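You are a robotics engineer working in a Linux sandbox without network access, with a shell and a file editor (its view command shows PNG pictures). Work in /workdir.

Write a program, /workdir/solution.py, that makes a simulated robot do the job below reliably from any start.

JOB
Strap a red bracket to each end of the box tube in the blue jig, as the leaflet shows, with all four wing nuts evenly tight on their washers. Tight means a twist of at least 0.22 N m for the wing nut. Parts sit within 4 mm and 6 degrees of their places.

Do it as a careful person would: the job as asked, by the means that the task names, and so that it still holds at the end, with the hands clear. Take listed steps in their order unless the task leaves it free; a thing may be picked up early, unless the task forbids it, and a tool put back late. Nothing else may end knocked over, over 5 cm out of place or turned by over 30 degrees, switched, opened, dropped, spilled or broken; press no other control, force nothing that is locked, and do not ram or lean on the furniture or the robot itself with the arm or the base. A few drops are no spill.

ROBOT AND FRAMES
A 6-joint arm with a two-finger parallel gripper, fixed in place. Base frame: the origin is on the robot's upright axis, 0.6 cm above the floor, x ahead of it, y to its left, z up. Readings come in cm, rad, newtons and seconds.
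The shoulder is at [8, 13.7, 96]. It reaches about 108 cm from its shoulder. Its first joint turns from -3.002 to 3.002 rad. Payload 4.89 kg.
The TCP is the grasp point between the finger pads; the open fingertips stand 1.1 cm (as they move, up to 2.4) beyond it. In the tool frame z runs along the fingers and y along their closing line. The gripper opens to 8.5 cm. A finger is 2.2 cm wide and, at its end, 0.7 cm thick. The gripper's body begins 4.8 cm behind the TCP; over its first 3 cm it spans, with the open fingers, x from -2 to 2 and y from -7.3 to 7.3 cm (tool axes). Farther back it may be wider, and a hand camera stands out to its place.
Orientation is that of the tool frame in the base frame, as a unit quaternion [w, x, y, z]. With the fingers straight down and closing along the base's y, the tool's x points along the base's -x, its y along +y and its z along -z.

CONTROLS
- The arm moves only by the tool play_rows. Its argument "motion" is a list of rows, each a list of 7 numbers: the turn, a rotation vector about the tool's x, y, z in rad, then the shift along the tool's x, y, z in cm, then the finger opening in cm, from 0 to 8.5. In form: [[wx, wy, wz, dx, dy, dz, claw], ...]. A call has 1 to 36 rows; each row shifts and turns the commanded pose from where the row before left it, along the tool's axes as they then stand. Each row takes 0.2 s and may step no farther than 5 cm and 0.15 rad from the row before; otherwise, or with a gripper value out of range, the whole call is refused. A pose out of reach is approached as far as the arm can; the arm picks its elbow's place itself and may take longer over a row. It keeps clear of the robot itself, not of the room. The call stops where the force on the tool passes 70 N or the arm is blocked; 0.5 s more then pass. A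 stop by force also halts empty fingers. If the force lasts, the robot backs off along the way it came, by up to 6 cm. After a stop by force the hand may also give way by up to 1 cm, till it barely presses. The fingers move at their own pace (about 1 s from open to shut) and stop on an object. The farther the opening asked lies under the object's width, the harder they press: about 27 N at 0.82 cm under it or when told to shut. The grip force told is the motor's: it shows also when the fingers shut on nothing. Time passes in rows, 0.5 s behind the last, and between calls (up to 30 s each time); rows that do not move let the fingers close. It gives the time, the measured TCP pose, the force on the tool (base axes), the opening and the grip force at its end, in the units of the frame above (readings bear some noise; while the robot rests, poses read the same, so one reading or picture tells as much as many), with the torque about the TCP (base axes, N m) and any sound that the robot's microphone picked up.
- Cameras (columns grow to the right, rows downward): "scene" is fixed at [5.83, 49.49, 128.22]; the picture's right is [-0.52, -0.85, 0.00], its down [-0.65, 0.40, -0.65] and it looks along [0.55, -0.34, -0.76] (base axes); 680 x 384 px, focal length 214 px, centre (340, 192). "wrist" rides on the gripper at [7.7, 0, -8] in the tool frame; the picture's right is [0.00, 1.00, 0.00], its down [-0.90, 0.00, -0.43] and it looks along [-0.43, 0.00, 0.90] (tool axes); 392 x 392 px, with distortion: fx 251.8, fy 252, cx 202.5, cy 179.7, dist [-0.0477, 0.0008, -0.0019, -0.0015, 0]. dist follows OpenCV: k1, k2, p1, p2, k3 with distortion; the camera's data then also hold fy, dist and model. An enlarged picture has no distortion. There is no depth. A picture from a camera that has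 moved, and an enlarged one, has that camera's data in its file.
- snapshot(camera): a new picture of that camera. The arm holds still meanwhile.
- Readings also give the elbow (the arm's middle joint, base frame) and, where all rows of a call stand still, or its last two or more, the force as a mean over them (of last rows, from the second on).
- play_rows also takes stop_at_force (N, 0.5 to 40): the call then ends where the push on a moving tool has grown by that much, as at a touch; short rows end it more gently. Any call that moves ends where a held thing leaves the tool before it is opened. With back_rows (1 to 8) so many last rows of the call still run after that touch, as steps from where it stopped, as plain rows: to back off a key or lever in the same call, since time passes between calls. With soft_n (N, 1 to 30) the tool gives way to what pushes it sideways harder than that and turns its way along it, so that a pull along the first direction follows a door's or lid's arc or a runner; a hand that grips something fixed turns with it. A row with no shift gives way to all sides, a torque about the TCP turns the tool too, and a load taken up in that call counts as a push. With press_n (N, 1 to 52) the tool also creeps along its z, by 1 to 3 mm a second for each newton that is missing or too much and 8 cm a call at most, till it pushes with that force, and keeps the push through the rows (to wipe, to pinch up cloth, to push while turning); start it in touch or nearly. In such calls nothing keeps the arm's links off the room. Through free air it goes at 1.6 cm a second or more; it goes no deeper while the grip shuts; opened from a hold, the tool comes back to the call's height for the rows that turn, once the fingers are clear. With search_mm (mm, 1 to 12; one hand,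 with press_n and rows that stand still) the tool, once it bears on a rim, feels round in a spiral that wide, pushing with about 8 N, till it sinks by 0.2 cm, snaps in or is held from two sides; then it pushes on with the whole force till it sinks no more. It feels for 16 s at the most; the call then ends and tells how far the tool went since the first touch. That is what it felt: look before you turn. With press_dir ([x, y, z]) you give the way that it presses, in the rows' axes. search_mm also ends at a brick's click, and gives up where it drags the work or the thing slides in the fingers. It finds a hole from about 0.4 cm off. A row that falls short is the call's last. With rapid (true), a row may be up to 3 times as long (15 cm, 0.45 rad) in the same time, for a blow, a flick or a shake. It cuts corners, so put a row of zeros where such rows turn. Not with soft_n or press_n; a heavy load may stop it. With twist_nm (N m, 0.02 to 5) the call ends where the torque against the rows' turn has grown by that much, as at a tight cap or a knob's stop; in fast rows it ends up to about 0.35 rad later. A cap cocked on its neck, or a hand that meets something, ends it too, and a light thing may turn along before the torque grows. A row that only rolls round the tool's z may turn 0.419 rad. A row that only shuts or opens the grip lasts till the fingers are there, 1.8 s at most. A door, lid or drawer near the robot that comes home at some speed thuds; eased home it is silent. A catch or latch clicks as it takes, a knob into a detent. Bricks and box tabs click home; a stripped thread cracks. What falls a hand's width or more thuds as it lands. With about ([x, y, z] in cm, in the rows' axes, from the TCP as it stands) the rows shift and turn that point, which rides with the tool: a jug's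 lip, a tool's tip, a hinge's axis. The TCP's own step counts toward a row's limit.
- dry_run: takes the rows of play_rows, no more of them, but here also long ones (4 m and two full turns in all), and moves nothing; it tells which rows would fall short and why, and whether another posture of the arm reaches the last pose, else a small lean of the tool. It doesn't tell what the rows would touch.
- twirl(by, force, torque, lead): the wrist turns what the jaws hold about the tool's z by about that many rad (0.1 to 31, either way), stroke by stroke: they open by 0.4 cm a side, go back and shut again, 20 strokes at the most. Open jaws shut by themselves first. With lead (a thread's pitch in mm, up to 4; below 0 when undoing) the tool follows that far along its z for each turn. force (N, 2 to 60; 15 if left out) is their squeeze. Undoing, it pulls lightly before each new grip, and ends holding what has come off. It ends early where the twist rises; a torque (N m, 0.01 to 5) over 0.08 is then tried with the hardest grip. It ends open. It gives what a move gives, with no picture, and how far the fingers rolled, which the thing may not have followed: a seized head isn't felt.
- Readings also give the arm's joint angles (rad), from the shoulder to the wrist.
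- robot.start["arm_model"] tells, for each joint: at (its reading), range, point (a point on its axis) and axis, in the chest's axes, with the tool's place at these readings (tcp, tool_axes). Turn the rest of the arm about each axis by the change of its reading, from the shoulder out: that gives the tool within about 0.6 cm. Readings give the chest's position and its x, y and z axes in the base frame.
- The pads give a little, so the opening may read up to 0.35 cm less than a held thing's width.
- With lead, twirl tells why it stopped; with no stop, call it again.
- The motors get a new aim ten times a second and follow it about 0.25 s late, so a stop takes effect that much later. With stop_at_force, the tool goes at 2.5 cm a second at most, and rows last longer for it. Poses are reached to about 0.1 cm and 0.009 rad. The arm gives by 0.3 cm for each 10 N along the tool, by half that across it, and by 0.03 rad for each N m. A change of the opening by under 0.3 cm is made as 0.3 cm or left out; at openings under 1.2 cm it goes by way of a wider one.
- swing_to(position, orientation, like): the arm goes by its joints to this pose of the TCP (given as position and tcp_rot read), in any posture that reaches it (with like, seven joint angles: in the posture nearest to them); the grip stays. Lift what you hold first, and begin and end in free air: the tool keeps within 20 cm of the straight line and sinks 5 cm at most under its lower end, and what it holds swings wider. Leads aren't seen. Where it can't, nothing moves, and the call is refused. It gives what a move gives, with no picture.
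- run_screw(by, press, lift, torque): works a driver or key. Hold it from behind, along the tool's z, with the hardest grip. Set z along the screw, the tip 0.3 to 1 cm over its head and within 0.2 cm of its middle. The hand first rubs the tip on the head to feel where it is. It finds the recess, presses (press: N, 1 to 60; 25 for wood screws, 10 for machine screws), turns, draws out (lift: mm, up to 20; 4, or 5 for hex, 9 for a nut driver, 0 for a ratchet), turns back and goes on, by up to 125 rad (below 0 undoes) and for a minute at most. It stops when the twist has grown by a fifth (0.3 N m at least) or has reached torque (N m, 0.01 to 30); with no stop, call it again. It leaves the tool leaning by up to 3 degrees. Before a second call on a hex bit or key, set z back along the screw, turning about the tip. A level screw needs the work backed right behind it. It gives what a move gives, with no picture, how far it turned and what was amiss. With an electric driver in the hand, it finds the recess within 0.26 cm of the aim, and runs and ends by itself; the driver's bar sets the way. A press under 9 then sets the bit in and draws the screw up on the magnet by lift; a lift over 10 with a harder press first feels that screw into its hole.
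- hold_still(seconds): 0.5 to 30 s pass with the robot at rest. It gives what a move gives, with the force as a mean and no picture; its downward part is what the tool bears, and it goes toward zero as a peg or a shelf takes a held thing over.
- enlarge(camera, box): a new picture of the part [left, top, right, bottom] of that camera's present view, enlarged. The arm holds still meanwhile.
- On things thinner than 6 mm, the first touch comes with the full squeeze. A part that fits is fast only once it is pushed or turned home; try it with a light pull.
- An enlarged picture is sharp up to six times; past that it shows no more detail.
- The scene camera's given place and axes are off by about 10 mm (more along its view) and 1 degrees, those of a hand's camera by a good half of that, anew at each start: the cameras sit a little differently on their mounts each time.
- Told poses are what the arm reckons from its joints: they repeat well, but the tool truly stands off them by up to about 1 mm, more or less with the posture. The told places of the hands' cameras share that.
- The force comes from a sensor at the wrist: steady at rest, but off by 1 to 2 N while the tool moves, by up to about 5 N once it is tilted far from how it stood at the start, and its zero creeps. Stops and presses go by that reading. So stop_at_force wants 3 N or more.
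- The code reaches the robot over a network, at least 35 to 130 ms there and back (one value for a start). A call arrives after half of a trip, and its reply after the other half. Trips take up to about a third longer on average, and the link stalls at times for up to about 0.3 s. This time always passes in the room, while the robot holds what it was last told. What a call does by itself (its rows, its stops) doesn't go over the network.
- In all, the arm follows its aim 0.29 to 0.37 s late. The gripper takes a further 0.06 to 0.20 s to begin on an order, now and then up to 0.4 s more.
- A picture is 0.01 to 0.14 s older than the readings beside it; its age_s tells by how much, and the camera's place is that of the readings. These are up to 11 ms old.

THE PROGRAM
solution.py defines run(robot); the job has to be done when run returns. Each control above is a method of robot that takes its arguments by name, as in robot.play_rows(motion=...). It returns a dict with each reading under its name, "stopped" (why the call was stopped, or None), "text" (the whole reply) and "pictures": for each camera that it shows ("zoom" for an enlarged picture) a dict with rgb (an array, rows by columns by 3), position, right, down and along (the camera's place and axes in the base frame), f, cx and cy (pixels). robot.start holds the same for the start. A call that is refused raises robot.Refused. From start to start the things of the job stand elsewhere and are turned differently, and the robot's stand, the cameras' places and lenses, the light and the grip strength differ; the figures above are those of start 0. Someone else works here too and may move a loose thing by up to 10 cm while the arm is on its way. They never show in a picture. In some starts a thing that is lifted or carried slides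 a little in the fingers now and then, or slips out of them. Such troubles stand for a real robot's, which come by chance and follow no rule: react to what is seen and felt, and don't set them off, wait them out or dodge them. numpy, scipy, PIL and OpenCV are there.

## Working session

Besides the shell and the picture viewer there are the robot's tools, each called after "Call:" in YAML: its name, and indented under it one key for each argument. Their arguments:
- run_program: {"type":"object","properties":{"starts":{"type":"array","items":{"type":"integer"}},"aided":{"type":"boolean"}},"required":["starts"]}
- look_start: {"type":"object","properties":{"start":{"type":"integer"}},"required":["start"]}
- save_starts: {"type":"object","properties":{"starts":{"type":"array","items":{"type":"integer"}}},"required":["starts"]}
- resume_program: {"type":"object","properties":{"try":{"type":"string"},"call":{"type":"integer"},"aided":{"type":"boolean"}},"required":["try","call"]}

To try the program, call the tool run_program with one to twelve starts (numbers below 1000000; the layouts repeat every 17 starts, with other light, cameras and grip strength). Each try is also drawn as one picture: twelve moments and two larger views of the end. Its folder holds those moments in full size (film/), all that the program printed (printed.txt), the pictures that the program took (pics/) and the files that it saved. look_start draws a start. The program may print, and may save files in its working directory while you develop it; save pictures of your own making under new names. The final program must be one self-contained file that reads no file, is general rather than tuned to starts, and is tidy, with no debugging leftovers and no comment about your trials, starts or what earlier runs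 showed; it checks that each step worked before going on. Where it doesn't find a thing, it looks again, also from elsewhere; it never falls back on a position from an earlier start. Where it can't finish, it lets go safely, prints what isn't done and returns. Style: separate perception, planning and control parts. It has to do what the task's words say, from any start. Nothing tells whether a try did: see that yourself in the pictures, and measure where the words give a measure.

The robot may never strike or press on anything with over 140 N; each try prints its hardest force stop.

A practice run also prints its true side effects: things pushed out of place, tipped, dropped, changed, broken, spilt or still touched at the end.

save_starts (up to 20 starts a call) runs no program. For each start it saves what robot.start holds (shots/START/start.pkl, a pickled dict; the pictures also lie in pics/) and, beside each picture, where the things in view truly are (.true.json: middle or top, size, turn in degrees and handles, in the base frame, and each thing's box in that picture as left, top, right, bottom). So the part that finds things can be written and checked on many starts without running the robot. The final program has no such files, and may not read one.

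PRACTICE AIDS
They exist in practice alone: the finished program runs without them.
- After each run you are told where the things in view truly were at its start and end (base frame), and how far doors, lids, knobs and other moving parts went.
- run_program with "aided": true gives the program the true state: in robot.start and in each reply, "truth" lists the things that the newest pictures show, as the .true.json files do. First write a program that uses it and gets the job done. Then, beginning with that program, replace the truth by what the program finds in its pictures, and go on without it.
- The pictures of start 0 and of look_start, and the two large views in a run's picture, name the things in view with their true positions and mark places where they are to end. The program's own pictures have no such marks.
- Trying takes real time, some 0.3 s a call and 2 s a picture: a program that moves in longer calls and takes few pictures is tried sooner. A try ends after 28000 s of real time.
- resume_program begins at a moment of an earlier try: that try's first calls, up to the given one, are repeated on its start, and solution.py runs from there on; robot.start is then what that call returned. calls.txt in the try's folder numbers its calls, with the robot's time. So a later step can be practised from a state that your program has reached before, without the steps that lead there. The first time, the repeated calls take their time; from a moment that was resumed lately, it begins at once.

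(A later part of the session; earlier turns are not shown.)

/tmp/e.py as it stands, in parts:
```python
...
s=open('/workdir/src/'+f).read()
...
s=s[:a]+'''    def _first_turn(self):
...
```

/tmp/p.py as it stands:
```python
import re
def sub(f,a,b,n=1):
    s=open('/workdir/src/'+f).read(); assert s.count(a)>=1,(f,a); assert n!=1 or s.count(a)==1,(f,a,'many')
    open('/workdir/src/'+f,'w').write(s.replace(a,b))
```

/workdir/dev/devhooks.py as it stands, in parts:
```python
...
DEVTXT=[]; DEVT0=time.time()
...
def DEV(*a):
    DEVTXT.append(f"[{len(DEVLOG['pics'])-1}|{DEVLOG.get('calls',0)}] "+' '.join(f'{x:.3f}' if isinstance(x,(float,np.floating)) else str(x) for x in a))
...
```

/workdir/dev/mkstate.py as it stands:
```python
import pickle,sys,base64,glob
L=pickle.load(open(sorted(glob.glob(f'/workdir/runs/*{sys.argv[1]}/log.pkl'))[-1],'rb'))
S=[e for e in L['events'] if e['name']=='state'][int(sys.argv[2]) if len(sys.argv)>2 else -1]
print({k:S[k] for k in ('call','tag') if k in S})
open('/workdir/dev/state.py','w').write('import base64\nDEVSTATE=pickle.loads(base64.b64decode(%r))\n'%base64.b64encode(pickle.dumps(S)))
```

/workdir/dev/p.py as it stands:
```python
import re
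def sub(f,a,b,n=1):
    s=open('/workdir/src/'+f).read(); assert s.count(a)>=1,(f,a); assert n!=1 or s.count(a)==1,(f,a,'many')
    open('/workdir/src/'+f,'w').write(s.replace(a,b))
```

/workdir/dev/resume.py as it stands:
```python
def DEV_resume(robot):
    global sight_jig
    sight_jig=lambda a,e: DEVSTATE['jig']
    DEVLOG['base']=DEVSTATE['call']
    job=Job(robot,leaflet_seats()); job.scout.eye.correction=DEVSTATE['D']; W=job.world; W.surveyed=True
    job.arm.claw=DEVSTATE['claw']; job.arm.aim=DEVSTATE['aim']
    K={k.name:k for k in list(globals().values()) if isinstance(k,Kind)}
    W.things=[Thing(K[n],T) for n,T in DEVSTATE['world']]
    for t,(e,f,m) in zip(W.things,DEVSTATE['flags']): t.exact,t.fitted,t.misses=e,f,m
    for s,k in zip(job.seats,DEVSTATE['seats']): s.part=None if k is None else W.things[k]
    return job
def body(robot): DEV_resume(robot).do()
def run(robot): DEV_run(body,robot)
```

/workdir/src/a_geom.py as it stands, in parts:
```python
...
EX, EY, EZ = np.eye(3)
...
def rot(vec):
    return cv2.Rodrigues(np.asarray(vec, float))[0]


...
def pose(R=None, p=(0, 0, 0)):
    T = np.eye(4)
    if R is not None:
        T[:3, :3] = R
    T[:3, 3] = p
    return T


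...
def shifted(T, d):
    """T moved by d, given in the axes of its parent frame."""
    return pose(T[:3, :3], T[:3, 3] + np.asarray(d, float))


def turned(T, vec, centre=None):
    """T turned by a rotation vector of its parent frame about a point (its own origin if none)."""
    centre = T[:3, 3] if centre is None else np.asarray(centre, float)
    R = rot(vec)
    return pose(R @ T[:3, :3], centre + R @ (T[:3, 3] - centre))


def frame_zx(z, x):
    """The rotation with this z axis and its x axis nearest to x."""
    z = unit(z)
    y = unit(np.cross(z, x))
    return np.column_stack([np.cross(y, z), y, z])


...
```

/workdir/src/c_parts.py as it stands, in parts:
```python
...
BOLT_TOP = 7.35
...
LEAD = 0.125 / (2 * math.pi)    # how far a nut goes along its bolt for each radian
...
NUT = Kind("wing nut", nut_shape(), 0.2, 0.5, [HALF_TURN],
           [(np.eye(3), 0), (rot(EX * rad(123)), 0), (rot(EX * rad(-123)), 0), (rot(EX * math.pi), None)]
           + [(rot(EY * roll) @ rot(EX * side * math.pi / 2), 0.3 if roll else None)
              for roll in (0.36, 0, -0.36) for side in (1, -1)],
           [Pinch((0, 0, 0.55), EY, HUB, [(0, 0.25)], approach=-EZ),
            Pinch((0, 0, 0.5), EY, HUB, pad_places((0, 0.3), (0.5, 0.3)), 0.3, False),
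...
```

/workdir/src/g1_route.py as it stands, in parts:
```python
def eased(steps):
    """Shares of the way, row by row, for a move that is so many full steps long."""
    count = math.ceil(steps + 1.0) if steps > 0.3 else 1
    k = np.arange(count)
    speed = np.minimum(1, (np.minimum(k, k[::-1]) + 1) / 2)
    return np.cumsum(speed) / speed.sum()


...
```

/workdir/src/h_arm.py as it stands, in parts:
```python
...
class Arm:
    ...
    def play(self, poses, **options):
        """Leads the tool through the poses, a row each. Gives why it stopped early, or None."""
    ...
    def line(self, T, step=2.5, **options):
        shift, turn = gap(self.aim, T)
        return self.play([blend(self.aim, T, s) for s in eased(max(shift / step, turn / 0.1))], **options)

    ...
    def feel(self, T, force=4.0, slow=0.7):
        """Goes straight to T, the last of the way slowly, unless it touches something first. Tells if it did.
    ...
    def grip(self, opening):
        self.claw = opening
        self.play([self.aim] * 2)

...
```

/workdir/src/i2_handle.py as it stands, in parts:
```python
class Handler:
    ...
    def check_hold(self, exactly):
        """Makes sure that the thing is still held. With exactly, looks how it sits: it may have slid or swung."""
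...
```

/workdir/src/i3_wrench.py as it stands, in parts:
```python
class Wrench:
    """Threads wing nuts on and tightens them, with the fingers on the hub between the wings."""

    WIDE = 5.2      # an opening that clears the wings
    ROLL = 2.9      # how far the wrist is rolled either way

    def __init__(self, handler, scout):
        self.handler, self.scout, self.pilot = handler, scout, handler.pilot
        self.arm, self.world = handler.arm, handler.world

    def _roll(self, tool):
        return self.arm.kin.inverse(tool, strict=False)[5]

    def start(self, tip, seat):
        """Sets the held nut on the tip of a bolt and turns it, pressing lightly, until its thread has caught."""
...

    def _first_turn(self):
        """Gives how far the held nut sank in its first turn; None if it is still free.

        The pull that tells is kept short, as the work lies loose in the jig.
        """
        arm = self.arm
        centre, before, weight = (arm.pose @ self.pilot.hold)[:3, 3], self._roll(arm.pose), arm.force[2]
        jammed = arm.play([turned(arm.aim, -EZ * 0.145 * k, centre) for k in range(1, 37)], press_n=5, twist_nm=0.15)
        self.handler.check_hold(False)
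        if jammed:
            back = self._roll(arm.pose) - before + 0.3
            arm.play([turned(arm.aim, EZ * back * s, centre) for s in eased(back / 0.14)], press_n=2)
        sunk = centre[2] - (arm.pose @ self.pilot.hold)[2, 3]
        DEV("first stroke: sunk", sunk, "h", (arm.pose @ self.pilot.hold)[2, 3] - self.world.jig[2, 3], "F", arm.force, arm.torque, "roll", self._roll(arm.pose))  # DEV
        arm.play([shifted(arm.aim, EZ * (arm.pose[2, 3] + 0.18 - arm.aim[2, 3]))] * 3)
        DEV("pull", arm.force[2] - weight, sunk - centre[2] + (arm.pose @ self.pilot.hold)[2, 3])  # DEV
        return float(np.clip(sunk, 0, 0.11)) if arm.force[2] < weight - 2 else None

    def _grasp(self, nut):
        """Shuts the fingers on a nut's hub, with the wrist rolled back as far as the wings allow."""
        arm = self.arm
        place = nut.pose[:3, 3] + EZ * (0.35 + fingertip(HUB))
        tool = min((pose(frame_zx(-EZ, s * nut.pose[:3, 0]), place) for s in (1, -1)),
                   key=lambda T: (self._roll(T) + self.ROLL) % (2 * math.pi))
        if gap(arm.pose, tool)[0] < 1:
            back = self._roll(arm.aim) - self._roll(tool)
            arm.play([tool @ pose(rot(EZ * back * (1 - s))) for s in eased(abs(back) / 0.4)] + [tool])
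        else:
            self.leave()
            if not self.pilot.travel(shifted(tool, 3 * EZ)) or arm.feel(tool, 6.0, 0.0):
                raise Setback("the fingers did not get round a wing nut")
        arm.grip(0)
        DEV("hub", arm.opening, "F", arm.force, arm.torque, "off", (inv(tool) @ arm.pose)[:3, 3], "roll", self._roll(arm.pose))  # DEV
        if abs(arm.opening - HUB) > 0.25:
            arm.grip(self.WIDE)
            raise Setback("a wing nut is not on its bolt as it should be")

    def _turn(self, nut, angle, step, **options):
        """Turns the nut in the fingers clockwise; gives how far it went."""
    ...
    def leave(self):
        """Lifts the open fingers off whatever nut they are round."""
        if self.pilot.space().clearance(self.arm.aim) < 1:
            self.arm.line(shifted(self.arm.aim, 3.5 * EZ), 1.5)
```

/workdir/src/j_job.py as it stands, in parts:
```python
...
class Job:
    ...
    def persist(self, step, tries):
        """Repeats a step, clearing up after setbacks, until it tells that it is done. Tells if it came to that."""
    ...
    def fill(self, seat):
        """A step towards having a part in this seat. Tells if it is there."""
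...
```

```bash
cd /workdir && python - <<'E'
exec(open('/workdir/dev/p.py').read())
f='i3_wrench.py'
sub(f,'''        tool = min((pose(frame_zx(-EZ, s * nut.pose[:3, 0]), place) for s in (1, -1)),
''','''        tool = min((pose(frame_zx(-EZ, s * nut.pose[:3, 0]) @ rot(EZ * self.AHEAD), place) for s in (1, -1)),
''')
sub(f,'''    ROLL = 2.9      # how far the wrist is rolled either way
''','''    ROLL = 2.9      # how far the wrist is rolled either way
    AHEAD = math.pi / 8     # the pads sit on the hub this far round, with their edges close behind the wings
''')
E
cat > dev/x9.py <<'E'
def body(robot):
    job=DEV_resume(robot); w=job.wrench; arm=job.arm
    nuts=[s.part for s in job.seats if s.kind is NUT]
    cnt=[17.09,17.59,17.09,17.5]
    def visit(k,steps,step=0.05):
        z=arm.torque[2]; w._grasp(nuts[k]); out=f'VISIT {k} from {cnt[k]:.2f} open {z:.2f} shut {arm.torque[2]:.2f} o{arm.opening:.2f}:'
        for a in steps:
            d=w._turn(nuts[k],a,step); cnt[k]+=d
            out+=f' {cnt[k]:.2f}/{arm.torque[2]:.2f}'+(f'(o{arm.opening})' if abs(arm.opening-1.56)>.02 else '')
            if 'crack' in arm.text: out+=' CRACK'
        t=arm.torque[2]; back=t*0.22; cnt[k]-=back; nuts[k].pose=turned(nuts[k].pose,EZ*back)
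        arm.grip(w.WIDE); DEV(out,f'F{arm.force} z {arm.torque[2]:.2f}'); return t
    visit(2,[0.7,0.7],0.1); visit(3,[0.65,0.65],0.1)
    for r in range(5):
        a=visit(2,[0.2,0.2,0.2]); b=visit(3,[0.2,0.2,0.2])
        if max(a,b)>0.36: break
    visit(2,[0.07,0.07,0.07]); visit(3,[0.07,0.07,0.07])
    visit(3,[-0.1,-0.1,-0.3]); visit(2,[0.1,0.1,0.3]); visit(3,[0.1,0.1])
    for r in range(6):
        a=visit(3,[0.2,0.2,0.2,0.2]); b=visit(2,[0.2,0.2,0.2,0.2])
        if max(a,b)>1.6 or any('CRACK' in l for l in DEVTXT): break
    w.leave()
E
python dev/mkstate.py 029_start7 10 && sh mk.sh dev/state.py dev/resume.py dev/x9.py
```

```text
{'call': 792}
```

Call:
resume_program:
  try: "029_start7"
  call: 792
  aided: true

```text
start 7: the program ran to its end; ended at 1654 s after 5 calls; force stops 0; side effects: none; picture: runs/030_start7/film.png
truly, at the start (base frame, cm): box tube middle [13.9, 79.9, 76.3], turned -157.0 degrees; black bolt strap middle [48.5, 64.3, 73.8], turned -34.0 degrees; red angle bracket middle [23.7, 68.6, 77.1], turned -109.0 degrees; large washer middle [66.4, 38.0, 75.6], turned -138.0 degrees; large washer middle [70.4, 33.5, 75.6], turned -138.0 degrees; black bolt strap middle [62.8, 51.3, 73.8], turned -35.0 degrees; red angle bracket middle [30.9, 66.3, 77.1], turned -109.0 degrees; large washer middle [70.0, 41.3, 75.6], turned -138.0 degrees; large washer middle [74.1, 36.9, 75.6], turned -138.0 degrees; wing nut middle [67.7, 29.8, 75.3], turned 5.0 degrees; wing nut middle [54.5, 24.4, 74.1], turned -125.0 degrees; wing nut middle [58.8, 22.6, 74.1], turned -45.0 degrees; wing nut middle [76.7, 40.6, 74.1], turned 85.0 degrees; square picket middle [69.5, 14.6, 84.0], turned -41.0 degrees; square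 picket middle [72.5, 18.0, 84.0], turned -41.0 degrees; peg board middle [66.5, 34.1, 74.6], turned -48.0 degrees
truly, at the end (base frame, cm): box tube middle [47.1, 47.5, 77.3], turned 139.0 degrees; black bolt strap middle [40.1, 53.7, 77.8], turned 48.0 degrees; red angle bracket middle [54.5, 41.3, 78.7], turned 47.0 degrees; large washer middle [57.0, 44.5, 80.7], turned -74.0 degrees; black bolt strap middle [54.2, 41.4, 77.8], turned -133.0 degrees; red angle bracket middle [39.9, 53.9, 78.7], turned -132.0 degrees; large washer middle [37.4, 50.7, 80.7], turned 137.0 degrees; large washer middle [62.2, 41.8, 73.4], turned 50.0 degrees; wing nut middle [66.1, 43.7, 74.2], turned -173.0 degrees; wing nut middle [42.9, 56.8, 81.9], turned -3.0 degrees; wing nut middle [34.1, 41.8, 74.1], turned 121.0 degrees; peg board middle [66.5, 34.1, 74.6], turned -48.0 degrees; leaflet middle [66.5, 66.7, 88.0], turned -39.0 degrees; square picket middle [75.5, 21.4, 84.0], turned -41.0 degrees; bar stand middle [77.9, 24.2, 75.5], turned -41.0 degrees; square picket middle [72.5, 18.0, 84.0], turned -41.0 degrees
", line 2208, in DEV_run
    try: body(DEV_Robot(robot))
         ~~~~^^^^^^^^^^^^^^^^^^
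  File "solution.py", line 2277, in body
    visit(2,[0.7,0.7],0.1); visit(3,[0.65,0.65],0.1)
    ~~~~~^^^^^^^^^^^^^^^^^
  File "solution.py", line 2270, in visit
    z=arm.torque[2]; w._grasp(nuts[k]); out=f'VISIT {k} from {cnt[k]:.2f} open {z:.2f} shut {arm.torque[2]:.2f} o{arm.opening:.2f}:'
                     ~~~~~~~~^^^^^^^^^
  File "solution.py", line 1997, in _grasp
    raise Setback("a wing nut is not on its bolt as it should be")
<run_path>.Setback: a wing nut is not on its bolt as it should be
```

```bash
cd /workdir && grep -E "VISIT|>>|Error|real" runs/030_start7/log.txt | cut -c1-200
```

```text
    z=arm.torque[2]; w._grasp(nuts[k]); out=f'VISIT {k} from {cnt[k]:.2f} open {z:.2f} shut {arm.torque[2]:.2f} o{arm.opening:.2f}:'
[-1|5] real 716.187 cpu 0.834
```

```bash
cd /workdir && python - <<'E'
exec(open('/workdir/dev/p.py').read())
f='i3_wrench.py'
s=open('/workdir/src/'+f).read()
a=s.index('    def _first_turn'); b=s.index('    def _grasp')
s=s[:a]+'''    def _first_turn(self):
        """Gives how far the held nut has gone down its thread in its first turn; None if it is still free."""
        arm = self.arm
        centre, before = (arm.pose @ self.pilot.hold)[:3, 3], self._roll(arm.pose)
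        jammed = arm.play([turned(arm.aim, -EZ * 0.145 * k, centre) for k in range(1, 37)], press_n=5, twist_nm=0.15)
        self.handler.check_hold(False)
        angle, sunk = self._roll(arm.pose) - before, centre[2] - (arm.pose @ self.pilot.hold)[2, 3]
        DEV("first stroke: sunk", sunk, "h", (arm.pose @ self.pilot.hold)[2, 3] - self.world.jig[2, 3], "F", arm.force, arm.torque, "angle", angle)  # DEV
        if jammed:
            arm.play([turned(arm.aim, EZ * (angle + 0.3) * s, centre) for s in eased((angle + 0.3) / 0.14)], press_n=2)
        elif sunk > 0.7 * LEAD * angle:
            return LEAD * angle
        seated = arm.pose
        arm.line(seated)
        if arm.feel(shifted(seated, 0.6 * EZ), 3.0):
            arm.line(seated)
            return 0.0 if jammed else max(sunk, 0.0)
        return None

'''+s[b:]
open('/workdir/src/'+f,'w').write(s)
s=open('/workdir/dev/x9.py').read()
s=s.replace('''    nuts=[s.part for s in job.seats if s.kind is NUT]
    cnt=[17.09,17.59,17.09,17.5]
''','''    for s in [s for s in job.seats if s.kind is NUT][:2]: job.persist(lambda: job.fill(s),8)
    nuts=[None,None]+[s.part for s in job.seats if s.kind is NUT]
    cnt=[0,0]+[(BOLT_TOP-0.104-(n.pose[2,3]-job.world.jig[2,3]))/LEAD for n in nuts[2:4]]
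''')
open('/workdir/dev/x9.py','w').write(s)
E
python dev/mkstate.py 028_start7 21 && sh mk.sh dev/state.py dev/resume.py dev/x9.py
```

```text
{'call': 482}
```

Call:
resume_program:
  try: "028_start7"
  call: 482
  aided: true

```text
start 7: the program ran to its end; ended at 1848 s after 399 calls; force stops 0; side effects: none; picture: runs/031_start7/film.png
truly, at the start (base frame, cm): box tube middle [13.9, 79.9, 76.3], turned -157.0 degrees; black bolt strap middle [48.5, 64.3, 73.8], turned -34.0 degrees; red angle bracket middle [23.7, 68.6, 77.1], turned -109.0 degrees; large washer middle [66.4, 38.0, 75.6], turned -138.0 degrees; large washer middle [70.4, 33.5, 75.6], turned -138.0 degrees; black bolt strap middle [62.8, 51.3, 73.8], turned -35.0 degrees; red angle bracket middle [30.9, 66.3, 77.1], turned -109.0 degrees; large washer middle [70.0, 41.3, 75.6], turned -138.0 degrees; large washer middle [74.1, 36.9, 75.6], turned -138.0 degrees; wing nut middle [67.7, 29.8, 75.3], turned 5.0 degrees; wing nut middle [54.5, 24.4, 74.1], turned -125.0 degrees; wing nut middle [58.8, 22.6, 74.1], turned -45.0 degrees; wing nut middle [76.7, 40.6, 74.1], turned 85.0 degrees; square picket middle [69.5, 14.6, 84.0], turned -41.0 degrees; square picket middle [72.5, 18.0, 84.0], turned -41.0 degrees; peg board middle [66.5, 34.1, 74.6], turned -48.0 degrees
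truly, at the end (base frame, cm): box tube middle [47.2, 47.5, 77.3], turned 139.0 degrees; black bolt strap middle [40.1, 53.7, 77.8], turned 48.0 degrees; large washer middle [42.8, 56.8, 80.7], turned -63.0 degrees; red angle bracket middle [39.9, 53.8, 78.7], turned -132.0 degrees; large washer middle [37.4, 50.7, 80.7], turned -29.0 degrees; wing nut middle [67.4, 29.8, 75.3], turned 5.0 degrees; wing nut middle [42.8, 56.7, 81.9], turned -86.0 degrees; wing nut middle [37.4, 50.7, 81.9], turned -61.0 degrees; batten board middle [26.7, 67.6, 76.0], turned -19.0 degrees; leaflet middle [66.5, 66.7, 88.0], turned -39.0 degrees; peg board middle [66.5, 34.1, 74.6], turned -48.0 degrees
Setback: a move was cut short (stopped in row 10: the held thing left the tool; the commanded pose is now the measured one).
Setback: a move was cut short (stopped in row 7: the held thing left the tool; the commanded pose is now the measured one).
Setback: a move was cut short (stopped in row 1: the held thing left the tool; the commanded pose is now the measured one).
```

```bash
cd /workdir && grep -E "VISIT|>>|Error|real|first stroke|SETB" runs/031_start7/log.txt | cut -c1-200
```

```text
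[-1|1] state 0 t 899.900 real 0 cpu 0
[0|17] state 1 t 941.500 real 34 cpu 7
[5|33]    >> play_rows stopped in row 10: the held thing left the tool; the commanded pose is now the measured one
[5|33] SETBACK a move was cut short (stopped in row 10: the held thing left the tool; the commanded pose is now the measured one)
[5|35] state 2 t 974.200 real 53 cpu 9
[18|71]    >> play_rows stopped in row 7: the held thing left the tool; the commanded pose is now the measured one
[18|71] SETBACK a move was cut short (stopped in row 7: the held thing left the tool; the commanded pose is now the measured one)
[18|73] state 3 t 1089.100 real 157 cpu 65
[28|107] state 4 t 1181.200 real 232 cpu 99
[32|126] state 5 t 1221.600 real 256 cpu 101
[38|147] first stroke: sunk 0.120 h 7.089 F [ 0.6 -2.9  4.8] [-0.06 -0.31  0.05] angle 5.222
[38|172] state 6 t 1345.900 real 438 cpu 102
[39|183]    >> play_rows stopped in row 1: the held thing left the tool; the commanded pose is now the measured one
[39|183] SETBACK a move was cut short (stopped in row 1: the held thing left the tool; the commanded pose is now the measured one)
[39|184] state 7 t 1370.800 real 455 cpu 107
[49|211]    >> play_rows stopped in row 1: the held thing left the tool; the commanded pose is now the measured one
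[49|218] state 8 t 1464.200 real 538 cpu 143
[58|245] first stroke: sunk 0.100 h 7.125 F [-1.  -0.4  5.4] [-0.06 -0.04  0.04] angle 5.223
[58|277] VISIT 2 from 17.39 open -0.01 shut 0.01 o1.56: 18.08/0.04 18.78/0.04 F[0.  0.4 0.7] z 0.01
[58|283] VISIT 3 from 17.39 open 0.01 shut 0.03 o1.56: 18.04/0.05 18.68/0.05 F[-0.1  0.   0.5] z 0.03
[58|290] VISIT 2 from 18.77 open 0.03 shut 0.01 o1.56: 18.97/0.05 19.17/0.04 19.37/0.05 F[-0.1 -0.2  0.4] z 0.01
[58|298] VISIT 3 from 18.67 open 0.01 shut 0.04 o1.56: 18.87/0.05 19.07/0.04 19.27/0.06 F[-0.5  0.2  0.9] z 0.04
[58|306] VISIT 2 from 19.36 open 0.04 shut 0.02 o1.56: 19.56/0.04 19.75/0.08 19.95/0.12 F[ 0.  -0.4  0.5] z 0.03
[58|314] VISIT 3 from 19.26 open 0.03 shut 0.03 o1.56: 19.45/0.08 19.65/0.10 19.85/0.17 F[-0.2  0.   0.4] z 0.03
[58|321] VISIT 2 from 19.93 open 0.03 shut 0.01 o1.60: 20.12/0.27 20.31/0.35 20.51/0.55(o1.6) F[-0.4 -0.2  0.7] z 0.02
[58|329] VISIT 3 from 19.81 open 0.02 shut 0.00 o1.60: 20.01/0.22(o1.6) 20.21/0.29(o1.6) 20.40/0.53(o1.6) F[-0.5 -0.4  0.4] z 0.03
[58|336] VISIT 2 from 20.39 open 0.03 shut -0.01 o1.60: 20.45/0.33 20.51/0.53(o1.6) 20.58/0.58(o1.63) F[-0.4  0.   0.1] z 0.02
[58|344] VISIT 3 from 20.28 open 0.02 shut 0.01 o1.60: 20.34/0.42 20.41/0.48(o1.6) 20.47/0.58(o1.6) F[-0.2 -0.2  0.8] z 0.03
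[58|350] VISIT 3 from 20.35 open 0.03 shut -0.02 o1.60: 20.26/-0.39(o1.6) 20.16/-0.29(o1.6) 19.86/-0.19(o1.6) F[-0.3 -0.5  0.3] z 0.02
[58|357] VISIT 2 from 20.46 open 0.02 shut 0.05 o1.56: 20.54/0.47(o1.6) 20.63/0.63(o1.6) 20.93/0.87(o1.63) F[-0.4 -0.2  0.2] z 0.01
[58|364] VISIT 3 from 19.90 open 0.01 shut 0.03 o1.56: 19.99/0.32(o1.6) 20.09/0.37(o1.6) F[-0.6 -0.5  0.3] z 0.01
[58|371] VISIT 3 from 20.01 open 0.01 shut 0.02 o1.60: 20.19/0.39(o1.6) 20.38/0.48(o1.6) 20.58/0.64(o1.6) 20.78/0.64(o1.63) F[-0.3 -0.5  0.1] z 0.01
[58|380] VISIT 2 from 20.74 open 0.01 shut -0.02 o1.60: 20.90/0.80(o1.6) 21.10/1.07(o1.67) 21.29/1.35(o1.67) 21.48/1.60(o1.77) F[-0.3  0.1  0.2] z 0.01
[58|389] VISIT 3 from 20.64 open 0.01 shut 0.01 o1.60: 20.82/0.68(o1.63) 21.02/1.06(o1.63) 21.21/1.26(o1.67) 21.40/1.20(o1.67) F[-0.2  0.   0.3] z 0.01
[58|398] VISIT 2 from 21.13 open 0.01 shut -0.01 o1.63: 21.31/0.53(o1.6) 21.48/1.48(o1.77) 21.67/1.72(o1.81) 21.87/1.99(o1.81) F[-0.3 -0.3  0.9] z 0.02
[58|399] real 1176.767 cpu 146.415
```

```bash
cd /workdir; python dev/brief.py 031_start7 VISIT; sed -n 1,75p runs/031_start7/log.txt | grep -v -E "hub|turned" | cut -c1-170
```

```text
0@-1 900s: [(30,47,3.7,3.3)] l.69 g1.56
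1@0 942s: ex nut.67/0 [(0,0,1.69,0.5)] l.71 g1.67 h.81 stopped in row 10: the held thing left the tool; the commanded pose is now th SETBACK a move was cut short (stopped in row 10: the held thing left t
2@5 974s: ex strap.55/0 ex nut.24!15.67/101 ex nut.67/123 [(3,3,3.8,0.5),(53,44,3.8,3.0)] l.73 g3.76 stopped in row 7: the held thing left the tool; the commanded pose is now the SETBACK a move was cut short (stopped in row 7: the held thing left th
3@18 1089s: ex nut.14!6.14/143 ex nut.65/123 [(3,3,3.8,0.5),(53,44,3.8,3.0)] l.61 g3.76
4@28 1181s: ex nut.66/123 [(63,46,3.8,3.2)] l.58 g3.76
5@32 1222s: ex nut.67/0 [(0,0,1.69,0.5)] l.67 g1.67 h.78 h.82 H-0.14 sunk0.120
6@38 1346s: [(30,47,3.7,3.3)] l.63 g1.56 stopped in row 1: the held thing left the tool; the commanded pose is now the SETBACK a move was cut short (stopped in row 1: the held thing left th
7@39 1371s: ex nut.16!9.05/125 ex nut.69/90 [(30,47,3.7,3.3)] l.74 stopped in row 1: the held thing left the tool; the commanded pose is now the g1.56
8@49 1464s: ex nut.69/0 ex nut.69/0 [(0,0,1.69,0.5)] l.63 g1.67 h.75 h.81 H-0.12 sunk0.100
[-1|1] state 0 t 899.900 real 0 cpu 0
[-1|1] plan wing nut 53 checked; [(30, 47, 3.7, 3.3)]
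[0|3] last look wing nut 0.69 at [ 20.82 -12.55   0.04] tilt 90.0 moved [ 0.   -0.02 -0.  ] [0.  0.  0.2] | truth-fit [ 0.01 -0.03 -0.04] tilt 90
[0|7] touch floor True 0.003 height 0.236
[0|9] gripped 1.560 of 3.700 69.100 F [ 0.  -0.8  2. ] off [ 0.016 -0.034 -0.146]
[0|17] state 1 t 941.500 real 34 cpu 7
[3|24] recognise wing nut lying 0.662
[3|24] at rest 0.662 0.672 dz -0.043 turn 0.007
[3|24] examine wing nut 0.67 at [ -0.49 -15.2    0.22] tilt 0.0 moved [-0.97 -0.19 -0.44] [ 16.   -7.5 127.6] | truth-fit [ 0.04  0.02 -0.01] tilt 0
[3|24] plan wing nut 13 checked; [(0, 0, 1.69, 0.5)]
[4|26] last look wing nut 0.71 at [ -0.48 -15.22   0.22] tilt 0.0 moved [ 0.   -0.02 -0.  ] [ 0. -0. -0.] | truth-fit [ 0.03  0.04 -0.01] tilt 0
[4|29] gripped 1.670 of 1.690 69.200 F [-0.3  0.3 -0.3] off [0.003 0.018 0.027]
[5|32] in hand wing nut 0.81 at [ -0.49 -15.25   4.27] tilt 0.5 moved [-0.04  0.02 -0.  ] [ 0.4  0.2 -0.2] | truth-fit [ 0.08 -0.02 -0.04] tilt 0
[5|33]    >> play_rows stopped in row 10: the held thing left the tool; the commanded pose is now the measured one
[5|33] SETBACK a move was cut short (stopped in row 10: the held thing left the tool; the commanded pose is now the measured one)
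[5|35] state 2 t 974.200 real 53 cpu 9
[8|42] at rest 0.546 0.537 dz -0.016 turn 0.003
[8|42] examine strap 0.55 at [-9.43 -0.06  3.68] tilt 0.0 moved [-0.   -0.01 -0.  ] [-0.  0.  0.] | truth-fit [0.03 0.05 0.03] tilt 0
[11|48] recognise wing nut lying 0.196
[11|48] recognise wing nut tumbled 0.240
[11|48] examine wing nut 0.24 at [-7.31 -2.43  8.54] tilt 100.6 moved [-0.   -1.96  1.27] [-35.8  95.9 -29.8] | truth-fit [ -1.31 -13.01  -8.64] tilt 123
[14|54] candidate wing nut 1.497 [ -9.  -14.7   0.2]
[17|60] recognise wing nut lying 0.674
[17|60] at rest 0.674 0.669 dz -0.000 turn 0.011
[17|60] examine wing nut 0.67 at [ -8.65 -15.4   -0.11] tilt 123.0 moved [ 0.35 -0.65 -0.33] [110.   56.7 -16.3] | truth-fit [ 0.04 -0.03  0.02] tilt 123
[17|60] plan wing nut 73 checked; [(3, 3, 3.8, 0.5), (53, 44, 3.8, 3.0)]
[18|62] last look wing nut 0.73 at [ -8.69 -15.38  -0.11] tilt 123.0 moved [-0.03  0.02 -0.  ] [ 0.  0. -0.] | truth-fit [ 0.07 -0.05  0.02] tilt 123
[18|66] touch floor True 0.013 height 0.500
[18|68] gripped 3.760 of 3.800 69.000 F [-0.2  0.3 -0.1] off [ 0.064  0.123 -0.053]
[18|71]    >> play_rows stopped in row 7: the held thing left the tool; the commanded pose is now the measured one
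[18|71] SETBACK a move was cut short (stopped in row 7: the held thing left the tool; the commanded pose is now the measured one)
[18|73] state 3 t 1089.100 real 157 cpu 65
[21|80] recognise wing nut lying 0.075
[21|80] recognise wing nut tumbled 0.143
[21|80] examine wing nut 0.14 at [  0.08 -15.95   0.91] tilt 143.0 moved [-0.39 -0.89  1.01] [28.6 38.9 75.1] | truth-fit [-4.42  4.14 -1.  ] tilt 123
[24|86] candidate wing nut 1.428 [ -4.2 -12.    0.2]
[27|92] recognise wing nut lying 0.651
[27|92] at rest 0.651 0.648 dz -0.008 turn 0.012
[27|92] examine wing nut 0.65 at [ -4.39 -11.78  -0.11] tilt 123.0 moved [-0.14  0.22 -0.33] [115.4 -98.5 -81.5] | truth-fit [ 0.04 -0.03  0.02] tilt 123
[27|92] plan wing nut 73 checked; [(3, 3, 3.8, 0.5), (53, 44, 3.8, 3.0)]
[28|94] last look wing nut 0.61 at [ -4.38 -11.81  -0.11] tilt 123.0 moved [ 0.01 -0.03 -0.  ] [-0. -0.  0.] | truth-fit [ 0.04 -0.    0.02] tilt 123
[28|98] touch floor True 0.033 height 0.500
[28|100] gripped 3.760 of 3.800 68.400 F [-0.4  0.2 -0.2] off [ 0.053 -0.059 -0.057]
[28|107] state 4 t 1181.200 real 232 cpu 99
[31|114] at rest 0.659 0.660 dz 0.004 turn 0.006
[31|114] examine wing nut 0.66 at [  0.48 -14.83  -0.11] tilt 123.0 moved [-0.07  0.06 -0.02] [-130.    76.    97.5] | truth-fit [0.09 0.01 0.02] tilt 123
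[31|114] plan wing nut 5 checked; [(63, 46, 3.8, 3.2)]
[32|116] last look wing nut 0.58 at [  0.44 -14.78  -0.11] tilt 123.0 moved [-0.04  0.05 -0.  ] [-0.  -0.   0.1] | truth-fit [ 0.12 -0.04  0.02] tilt 123
[32|119] gripped 3.760 of 3.800 68.600 F [-0.6  0.1 -0.2] off [-0.044 -0.007 -0.032]
[32|126] state 5 t 1221.600 real 256 cpu 101
[35|133] at rest 0.665 0.671 dz -0.033 turn 0.003
[35|133] examine wing nut 0.67 at [  0.87 -14.93   0.22] tilt 0.0 moved [ 0.29 -0.02 -0.21] [ 0.2 14.7 -0.4] | truth-fit [ 0.04  0.02 -0.01] tilt 0
[35|133] plan wing nut 13 checked; [(0, 0, 1.69, 0.5)]
[36|135] last look wing nut 0.67 at [  0.86 -14.9    0.22] tilt 0.0 moved [-0.01  0.03  0.  ] [-0. -0.  0.] | truth-fit [ 0.05 -0.01 -0.01] tilt 0
[36|138] gripped 1.670 of 1.690 68.600 F [-0.5  0.1  0.5] off [ 0.001 -0.045  0.037]
[37|141] in hand wing nut 0.78 at [  0.91 -14.89   4.31] tilt 0.3 moved [-0.01  0.02 -0.  ] [ 0.1  0.  -0.1] | truth-fit [ 0.09 -0.07  0.  ] tilt 0
[38|143] in hand wing nut 0.82 at [-9.44  4.07  9.85] tilt 0.8 moved [-0.02  0.    0.03] [-0.5  0.5 -0.2] | truth-fit [ 0.04  0.01 -0.06] tilt 1
[38|146] height -0.141 lateral [0.036 0.01 ] F [-0.2  0.7  0.7] [-0.07 -0.07  0.02] 1.670
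[38|147] first stroke: sunk 0.120 h 7.089 F [ 0.6 -2.9  4.8] [-0.06 -0.31  0.05] angle 5.222
[38|172] state 6 t 1345.900 real 438 cpu 102
[38|172] plan wing nut 53 checked; [(30, 47, 3.7, 3.3)]
[39|174] last look wing nut 0.63 at [ 25.2  -11.04   0.04] tilt 90.0 moved [ 0.01  0.   -0.  ] [-0.  0. -0.] | truth-fit [ 0.05 -0.05 -0.04] tilt 90
[39|178] touch floor True 0.023 height 0.236
```

```bash
cd /workdir && cat src/g2_grasp.py; sed -n 76,92p runs/031_start7/log.txt | cut -c1-170; grep -n "BENCH" src/c_parts.py
```

```text
class Grasps:
    """All the ways to hold a kind of part: tool poses in the part's frame, and the room that the hand takes."""

    PLAY = 0.5      # the least by which the fingers open wider than the part

    def __init__(self, kind):
        rows = []
        for pinch in kind.pinches:
            line, width = pinch.line, pinch.width
            room, shut = hand_boxes(width + self.PLAY, width), hand_boxes(width + 0.3)
            first = np.cross(line, np.cross(line, EZ if abs(line[2]) < 0.9 else EY))
            ways = [rot(line * k * math.pi / 18) @ first for k in range(36)] if pinch.approach is None else [pinch.approach]
            for z, side, (x, depth) in itertools.product(ways, (1, -1), pinch.places):
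                R = frame_zx(z, np.cross(side * line, z))
                G = pose(R, pinch.middle - R @ (x, 0, fingertip(width) - depth))
                covered = pinch.second is None or (pinch.second @ z < 0 and abs(x + pinch.second @ R[:, 0]) < 0.9)
                if covered and shut.at(G).clearance(kind.shape.boxes, 0.5) > -0.1 * (pinch.second is not None):
                    rows.append((G, width, pinch.cost + 0.1 / depth + 0.1 / (1.1 - abs(x)), pinch.firm, room.at(G)))
        self.poses, self.width, self.cost, self.firm = (np.array(column) for column in list(zip(*rows))[:4])
        self.count = len(rows[0][4].middle)
        self.hands = Boxes.join([row[4] for row in rows])

    def boxes(self, index):
        return self.hands[(np.reshape(index, (-1, 1)) * self.count + np.arange(self.count)).ravel()]


class Hop:
    """One pick and place: the tool's pose in the part's frame, the part's width there, and where the part goes."""

    def __init__(self, grasp, width, target, last):
        self.grasp, self.width, self.target, self.last = grasp, width, target, last


class Planner:
    """Finds the grasps, and the halts for changing them, that bring a part to a goal."""

    HOP_COST = 2.0
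    # A halt needs wider margins than the place where a part is, since it never comes to lie quite as planned.
    AT_START, AT_GOAL, AT_HALT = (-0.06, 0.01, 0.04), (0.01, 0.01, 0.04), (0.01, 0.25, 0.1)

    def __init__(self, kinematics, world):
        self.kin, self.world = kinematics, world
        self._grasps = {}

    def grasps(self, kind):
        if kind not in self._grasps:
            self._grasps[kind] = Grasps(kind)
        return self._grasps[kind]

    def free_spots(self, thing, count, keep_clear=()):
        """The roomiest places for a thing towards the front of the bench, some way apart."""
        world, radius = self.world, max(3.5, thing.shape.radius)
        rows = BENCH[0, 1] + radius + np.array([1.6, 4, 8, 12, 17, 23])
        local = np.array(list(itertools.product(np.arange(-46, 28, 1.5), rows)))
        spots = apply(world.jig, np.column_stack([local, np.full(len(local), -PLATE)]))
        others = Boxes.join([world.obstacles(thing)[1:], Boxes.around([square(spot, 7) for spot in keep_clear])])
        room = others.distance(spots + 0.4 * EZ) - radius
        merit = np.minimum(room, 3.0) - 0.03 * np.abs(local[:, 0]) - 0.1 * (local[:, 1] - BENCH[0, 1])
        chosen = []
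        for k in np.argsort(-merit):
            if room[k] > -0.25 * radius and len(chosen) < count and all(norm(spots[k] - s) > 9 for s in chosen):
                chosen.append(spots[k])
        return chosen

    def lay_outs(self, thing, rests, spots, headings=12):
        """(cost, pose) for the thing lying free at these spots."""
        others, first = self.world.obstacles(thing)[1:], azimuth(self.world.jig[:3, 0])
        poses = [(cost, thing.shape.resting(rot(EZ * (first + 2 * math.pi * k / headings)) @ R, spot, spot[2]))
                 for spot in spots for R, cost in rests if cost is not None for k in range(headings)]
        return [(cost, T) for cost, T in poses if thing.shape.boxes.at(T).clearance(others) > 0.7]

    def _rough_costs(self, grasps, T):
        """The least that each grasp can cost with the part at T, going by the tool's tilt and its reach."""
        tools = T @ grasps.poses
        z, tcp = tools[:, :3, 2], tools[:, :3, 3]
        tilt = np.arccos(np.clip(-z[:, 2], -1, 1))
        tip = tcp[:, 2] + 2.1 * z[:, 2] - 1.1 * np.abs(tools[:, 2, 0]) - (grasps.width / 2 + 1) * np.abs(tools[:, 2, 1])
        wrist = np.linalg.norm(tcp - self.kin.hand * z - self.kin.base, axis=1)
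        possible = (tilt < rad(78)) & (tip > self.world.bench) & (wrist < self.kin.upper + self.kin.fore + self.kin.link)
        return np.where(possible, 0.15 * tilt + 0.5 * tilt ** 2 + 0.3 * tilt ** 4, np.inf)

    def _true_costs(self, thing, T, rough, margins):
        """The rough costs, with what nearness to obstacles and to the joints' limits adds to them.

        margins are the least gaps to the floor and to other things, and the least angle left to the joints.
        """
        grasps, obstacles = self.grasps(thing.kind), self.world.obstacles(thing)
        costs, index, joints = np.full(len(rough), np.inf), [], []
        for k in np.nonzero(np.isfinite(rough))[0]:
            tool = T @ grasps.poses[k]
            q = self.kin.inverse(tool)
            if q is not None and self.kin.inverse(shifted(tool, 8 * EZ)) is not None:
                index.append(k)
                joints.append(q)
        if not index:
            return costs
        hands, joints = grasps.boxes(index).at(T), np.array(joints)
        floors = self.world.supports(apply(T, thing.shape.middle), thing)
        below = hands.gaps(obstacles[floors], 0.1).reshape(len(index), -1).min(1)
        beside = hands.gaps(obstacles[~floors], 0.6).reshape(len(index), -1).min(1)
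        spare = np.minimum(joints - self.kin.limits[:, 0], self.kin.limits[:, 1] - joints).min(1)
        for k, q, low, near, left in zip(index, joints, below, beside, spare):
            if np.greater((low, near, left), margins).all() and self.kin.boxes(q).clearance(obstacles, 0.6) > 0.3:
                costs[k] = rough[k] + 3 * (0.6 - near) ** 2 + 2 * max(0.0, 0.3 - left) + 5 * max(0.0, -low)
        return costs

    def next_hop(self, thing, goals, spots, firm=True):
        """The first hop of the cheapest way to one of the goals, given as (cost, pose), with halts at these spots.

        None if there is no way.
        """
        grasps = self.grasps(thing.kind)
        stations = [(np.inf, thing.pose), *goals, *self.lay_outs(thing, thing.kind.rests, spots)]
        fees = np.array([fee + sum(np.abs(T - halt).max() < 0.6 for halt in thing.halts) for fee, T in stations])
        is_goal = np.isin(np.arange(len(stations)), 1 + np.arange(len(goals)))
        costs = np.array([self._rough_costs(grasps, T) for _, T in stations], np.float32)
        if firm:
            costs[np.ix_(is_goal, ~grasps.firm)] = np.inf
        costs[0] += self._miss_costs(thing, thing.pose @ grasps.poses)
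        checked = set()
        while True:
            way = self._cheapest_way(costs, grasps.cost + self.HOP_COST, fees, is_goal)
            if way is None:
                return None
            fresh = [s for s in (0, way[-1][1], *(s for _, s in way)) if s not in checked]
            if not fresh:
                g, s = way[0]
                DEV("plan", thing.kind.name, len(checked), "checked;", [(round(math.degrees(math.acos(-(stations[a][1] @ grasps.poses[k])[2, 2] * .99999))), round(math.degrees(math.acos(-(stations[b][1] @ grasps.poses[k])[2, 2] * .99999))), float(grasps.width[k]), round(float(costs[a, k] + costs[b, k] + grasps.cost[k] + fees[b]), 1)) for a, (k, b) in zip([0] + [x for _, x in way], way)])  # DEV
                return Hop(grasps.poses[g], float(grasps.width[g]), stations[s][1], bool(is_goal[s]))
            s = fresh[0]
            margins = self.AT_START if s == 0 else self.AT_GOAL if is_goal[s] else self.AT_HALT
            costs[s] = self._true_costs(thing, stations[s][1], costs[s], margins)
            checked.add(s)

    def hop_to_stand(self, nut, keep_clear=()):
        """The next hop towards having a nut upright in the open; it may be let go askew, as it rights itself."""
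        for count in (2, 5):
            spots = self.free_spots(nut, count, keep_clear)
            goals = [(2 * up + 4 * tilt ** 2, nut.shape.resting(T[:3, :3] @ rot(EX * tilt), T[:3, 3], T[2, 3] + up))
                     for _, T in self.lay_outs(nut, NUT.rests[:1], spots)
                     for tilt in (0, 0.25, -0.25, 0.45, -0.45) for up in (0, 0.4)]
            hop = self.next_hop(nut, goals, spots, firm=False)
            if hop:
                return hop
        return None

    def rough_hop(self, thing):
        """A hop that takes a thing by whatever the fingers can get at, and carries it to a free spot as it hangs."""
        obstacles, points = self.world.obstacles(thing), apply(thing.pose, thing.shape.points)
        outward, options = azimuth(thing.middle - self.kin.base), []
        leans = [(0, 0)] + [(tilt, side) for tilt in (0.35, 0.7) for side in (0, 0.8, -0.8, 1.6, -1.6)]
        for centre, (tilt, side), roll in itertools.product([thing.middle, *thing.boxes.middle], leans, range(24)):
            R = frame_zx(heading(outward + side) * math.sin(tilt) - EZ * math.cos(tilt), heading(roll * math.pi / 12))
            local = (points - centre) @ R
            for depth in (0.7, 0.35, 0.0, -0.35):
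                between = local[(np.abs(local[:, 0]) < 1.1) & (local[:, 2] < depth)]
                if len(between) > 8:
                    left, right = between[between[:, 1].argmin()], between[between[:, 1].argmax()]
                    width, bite = right[1] - left[1], depth - between[:, 2].min()
                    if width < 7.5:
                        tool = pose(R, centre + R @ (0, (left + right)[1] / 2, depth - fingertip(width)))
                        cost = tilt + angle_between(right - left, EY) + 0.5 / bite + self._miss_costs(thing, tool[None])[0]
                        options.append((cost + 0.1 * norm(centre - thing.middle), width, tool))
        targets = self.lay_outs(thing, [(thing.pose[:3, :3], 0)], self.free_spots(thing, 4))
        for _, width, tool in sorted(options, key=lambda option: option[0]):
            space, grasp = Space(self.kin, obstacles, width + Grasps.PLAY), inv(thing.pose) @ tool
            if space.clearance(tool) > 0.05 and space.front.at(tool).distance(points).min() > 0:
                for _, T in targets:
                    if space.clearance(shifted(T @ grasp, 2 * EZ)) > 1:
                        DEV("rough hop", thing.kind.name, width, tool[:3, 2])  # DEV
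                        return Hop(grasp, width, T, False)
        return None

    @staticmethod
    def _miss_costs(thing, tools):
        """What these tool poses cost extra for being like ones that have failed."""
        return sum((1.5 * ((tools[:, :3, :3] * miss[:3, :3]).sum((1, 2)) > 2.8) for miss in thing.misses), np.zeros(len(tools)))

    @staticmethod
    def _cheapest_way(costs, grasp_fees, fees, is_goal):
        """(grasp, station) pairs that lead from station 0 to a goal in three hops at most."""
        ahead, layers, best, hops = np.where(is_goal, fees, np.inf), [], np.inf, 0
        while len(layers) < 3 and best > (len(layers) + 1) * grasp_fees.min():
            arriving = costs + ahead[:, None].astype(np.float32)
            leaving = costs + (arriving.min(0) + grasp_fees).astype(np.float32)
            layers.append((leaving, arriving))
            if leaving[0].min() < best:
                best, hops = leaving[0].min(), len(layers)
            ahead = np.where(is_goal, np.inf, leaving.min(1) + fees)
        way, station = [], 0
        for leaving, arriving in layers[:hops][::-1]:
            grasp = int(leaving[station].argmin())
            station = int(arriving[:, grasp].argmin())
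            way.append((grasp, station))
        return way or None


[39|180] gripped 1.560 of 3.700 68.300 F [-0.5 -2.1  4. ] off [ 0.059 -0.028 -0.132]
[39|183]    >> play_rows stopped in row 1: the held thing left the tool; the commanded pose is now the measured one
[39|183] SETBACK a move was cut short (stopped in row 1: the held thing left the tool; the commanded pose is now the measured one)
[39|184] state 7 t 1370.800 real 455 cpu 107
[42|191] recognise wing nut lying 0.094
[42|191] recognise wing nut tumbled 0.160
[42|191] examine wing nut 0.16 at [24.64 -9.12  0.17] tilt 124.9 moved [-0.51  1.91  0.13] [36.3 28.6  7.2] | truth-fit [ 0.44 -9.04 -0.17] tilt 90
[45|197] candidate wing nut 1.411 [ 25.  -17.7   0.2]
[48|203] recognise wing nut lying 0.688
[48|203] at rest 0.688 0.676 dz 0.078 turn 0.007
[48|203] examine wing nut 0.69 at [ 25.03 -18.08   0.04] tilt 90.0 moved [ 0.03 -0.33 -0.17] [-43.3 -78.9  -1.1] | truth-fit [ 0.05 -0.08 -0.04] tilt 90
[48|203] plan wing nut 52 checked; [(30, 47, 3.7, 3.3)]
[49|205] last look wing nut 0.74 at [ 24.98 -18.06   0.04] tilt 90.0 moved [-0.05  0.03 -0.  ] [0.  0.  0.9] | truth-fit [ 0.1  -0.1  -0.04] tilt 90
[49|209] touch floor True 0.033 height 0.236
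[49|211]    >> play_rows stopped in row 1: the held thing left the tool; the commanded pose is now the measured one
[49|211] gripped 1.560 of 3.700 69.000 F [ 0.  -0.4  0.2] off [-0.087 -0.005 -0.082]
[49|218] state 8 t 1464.200 real 538 cpu 143
94:BENCH = np.array([[-58.0, -20.0], [34.0, 34.0]])
270:        return ((local > BENCH[0] + border) & (local < BENCH[1] - border)).all(-1)
```

```bash
cd /workdir && cat dev/lib.py | head -70; cat dev/t_plan.py | head -60; ls dev
```

```text
import pickle,sys,glob,time
for _f in sorted(glob.glob('/workdir/src/*.py')): exec(compile(open(_f).read(),_f,'exec'))
np.set_printoptions(precision=3,suppress=True,linewidth=170)
def draw(pic,items,sc=2,screens=None,label=None):
    im=cv2.resize(pic.rgb[:,:,::-1],None,fx=sc,fy=sc,interpolation=cv2.INTER_CUBIC if sc>=1 else cv2.INTER_AREA)
    for k,(sh,T) in enumerate(items):
        i,w,uv,n=pic.edges(sh,T,screens)
        for p,m in zip((uv+.5)*sc-.5,n):
            t=np.array([m[1],-m[0]])*1.0
            cv2.line(im,tuple(((p-t)*16).round().astype(int)),tuple(((p+t)*16).round().astype(int)),[(0,255,255),(255,0,255),(0,255,0),(255,255,0)][k%4],1,cv2.LINE_AA,4)
    if label: cv2.putText(im,label,(4,14),0,0.45,(0,0,0),3); cv2.putText(im,label,(4,14),0,0.45,(255,255,255),1)
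    return im
def sheet(ims,n,out='/workdir/v/a.png'):
    H=max(i.shape[0] for i in ims);W=max(i.shape[1] for i in ims)
    ims=[np.pad(i,((0,H-i.shape[0]),(0,W-i.shape[1]),(0,0))) for i in ims]
    while len(ims)%n: ims.append(ims[0]*0)
    cv2.imwrite(out,np.vstack([np.hstack(ims[i:i+n]) for i in range(0,len(ims),n)]))
def measure(build,P,obs,reach=(0.3,0.2,0.15,0.1,0.07,0.05,0.05),fixed=(),prior=0.15):
    """obs: list of [picture,T]; each picture has its own free pose. Fits the parameters in P."""
    from scipy.spatial import cKDTree
    keys=[k for k in P if k not in fixed]; P=dict(P)
    for r in reach:
        sh=build(**P); D=[]
        feat=lambda s:np.hstack([s.points,(s.side1+s.side2)*2,np.abs(s.tangents)])
        for k in keys:
            s2=build(**{**P,k:P[k]+1e-3}); d,j=cKDTree(feat(s2)).query(feat(sh))
            dd=s2.points[j]-sh.points; dd-=sh.tangents*(dd*sh.tangents).sum(1)[:,None]; dd/=1e-3; dd[np.linalg.norm(dd,axis=1)>5]=0; D.append(dd)
        D=np.array(D); n=len(keys); N=n+6*len(obs); Js=[];ms=[];ws=[]
        for k,(pic,T) in enumerate(obs):
            i,w,uv,nr=pic.edges(sh,T); mid=apply(T,sh.middle); px=max(2,r*pic.pixels_per_cm(mid))
            m,ds=find_edges(pic,uv,nr,px); pts=apply(T,sh.points[i]); g=edge_gradient(pic,pts,nr)
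            J=np.zeros((len(i),N)); J[:,:n]=np.einsum('kpi,pi->pk',D[:,i],g@T[:3,:3]); J[:,n+6*k:n+6*k+3]=np.cross(pts-mid,g); J[:,n+6*k+3:n+6*k+6]=g
            Js.append(J/px);ms.append(m/px);ws.append(w*ds)
        J,m,w0=map(np.concatenate,(Js,ms,ws)); x=np.zeros(N)
        for wd in (1,.6,.4,.3):
            w=w0/(1+((m-J@x)/wd)**2)**2; x=np.linalg.solve(J.T@(J*w[:,None])+np.diag([prior**-2*.3]*n+[1]*(N-n)),J.T@(w*m))
        for k,v in zip(keys,x): P[k]+=v
        for k,o in enumerate(obs): o[1]=shifted(turned(o[1],x[n+6*k:n+6*k+3],apply(o[1],sh.middle)),x[n+6*k+3:n+6*k+6])
    print({k:round(float(v),3) for k,v in P.items()}); return P
def logpic(e,D=np.eye(4)):
    t,r,p=e; pic=Picture(p,D); w,x,y,z=r['tcp_rot']; pic.tool=pose(Rotation.from_quat([x,y,z,w]).as_matrix(),r['position']); pic.r=r
    pic.hand=Boxes.join([finger_boxes(r['opening']),knuckle_boxes(r['opening'])]).grown(.2).at(pic.tool); return pic
D3=pose(rot([-0.006,-0.007,0.002]),[0.105,-0.352,0.916])
def mkpic(e,D=None):
    rgb=cv2.imdecode(e['png'],1); t=e['told']
    p=Picture(dict(rgb=rgb,along=t[:3,2],right=t[:3,0],position=t[:3,3],f=e['f'],cx=e['centre'][0]+.5,cy=e['centre'][1]+.5))
    p.camera=e['camera'] if D is None else t@D; p.tool=e['tool']; o=e['opening']; p.opening=o
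    p.hand=Boxes.join([finger_boxes(o).grown(0.08), knuckle_boxes(o).grown(0.1)]).at(p.tool); return p
def survey_log(s):
    f=[g for k in ('009','010','011') for g in glob.glob(f'/workdir/runs/{k}_start{s}/log.pkl')][0]; L=pickle.load(open(f,'rb'))
    c=[e for e in L['events'] if e['name']=='cal'][0]; L['J'],L['D'],L['mount']=c['J'],c['D'],c['mount']
    L['things']=list({(t['name'],tuple(t['centre'])):t for v in L['truth'].values() for t in v}.values())
    L['P']=[mkpic(e,c['D']) for e in L['pics']]; return L
def DEV(*a): print(*a)
exec(open('/workdir/dev/truthw.py').read())
KINDS={k.name:k for k in list(globals().values()) if isinstance(k,Kind)}
def load(run):
    return pickle.load(open(sorted(glob.glob(f'/workdir/runs/*{run}/log.pkl'))[-1],'rb'))
def ev_world(e):
    W=World(e['jig']); W.things=[Thing(KINDS[n],T) for n,T in e['world']]; return W
DEV_NAMES={'strap':'black bolt strap','tube':'box tube','bracket':'red angle bracket','washer':'large washer'}
exec(open('/workdir/dev/lib.py').read())
G={}
for s in map(int,sys.argv[1:]):
    L=survey_log(s); J=L['J']; W=truth_world(uniq(L['things']),J); kin=Kinematics(pickle.load(open(f'/workdir/shots/{s}/start.pkl','rb')))
    P=Planner(kin,W); P._grasps=G; t=time.time(); print('start',s)
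    if s==0:
        ev=[e for e in L['events'] if e['name']=='wide']; sheet([draw(L['P'][e['pic']],W.drawn(),1.3) for e in ev[2:8:2]],3)
    W.things=[t for t in W.things if t.kind is not NUT]
    def go(th,T):
        h=P.next_hop(th,[(0,J@T@k) for k in th.kind.twins]); th.pose=J@T
        if h is None: print('NO PLAN',th.kind.name)
    for th,x in zip(W.all(STRAP),(9.3,-9.3)): go(th,pose(rot(EZ*math.pi/2),(x,0,0)))
    go(W.all(TUBE)[0],pose(None,(0,0,3.3)))
    for th,x in zip(W.all(BRACKET),(1,-1)): go(th,pose(rot(-x*EZ*math.pi/2),(x*9.3,0,6.6)))
    for th,(x,y) in zip(W.all(WASHER),itertools.product((9.3,-9.3),(4.1,-4.1))): go(th,pose(None,(x,y,7.05)))
    print(time.time()-t)
print({k.name:len(g.poses) for k,g in G.items()})
brief.py
devhooks.py
full.py
lib.py
log3.pkl
m_cal.py
m_jig.py
m_parts.py
mkstate.py
mont.py
p.py
resume.py
show.py
showlog.py
state.py
t_hand.py
t_plan.py
t_scan.py
t_scene.py
t_wash.py
tight.py
tile.py
truthw.py
x1.py
x10.py
x2.py
x3.py
x4.py
x5.py
x6.py
x7.py
x8.py
x9.py
xbase.py
```

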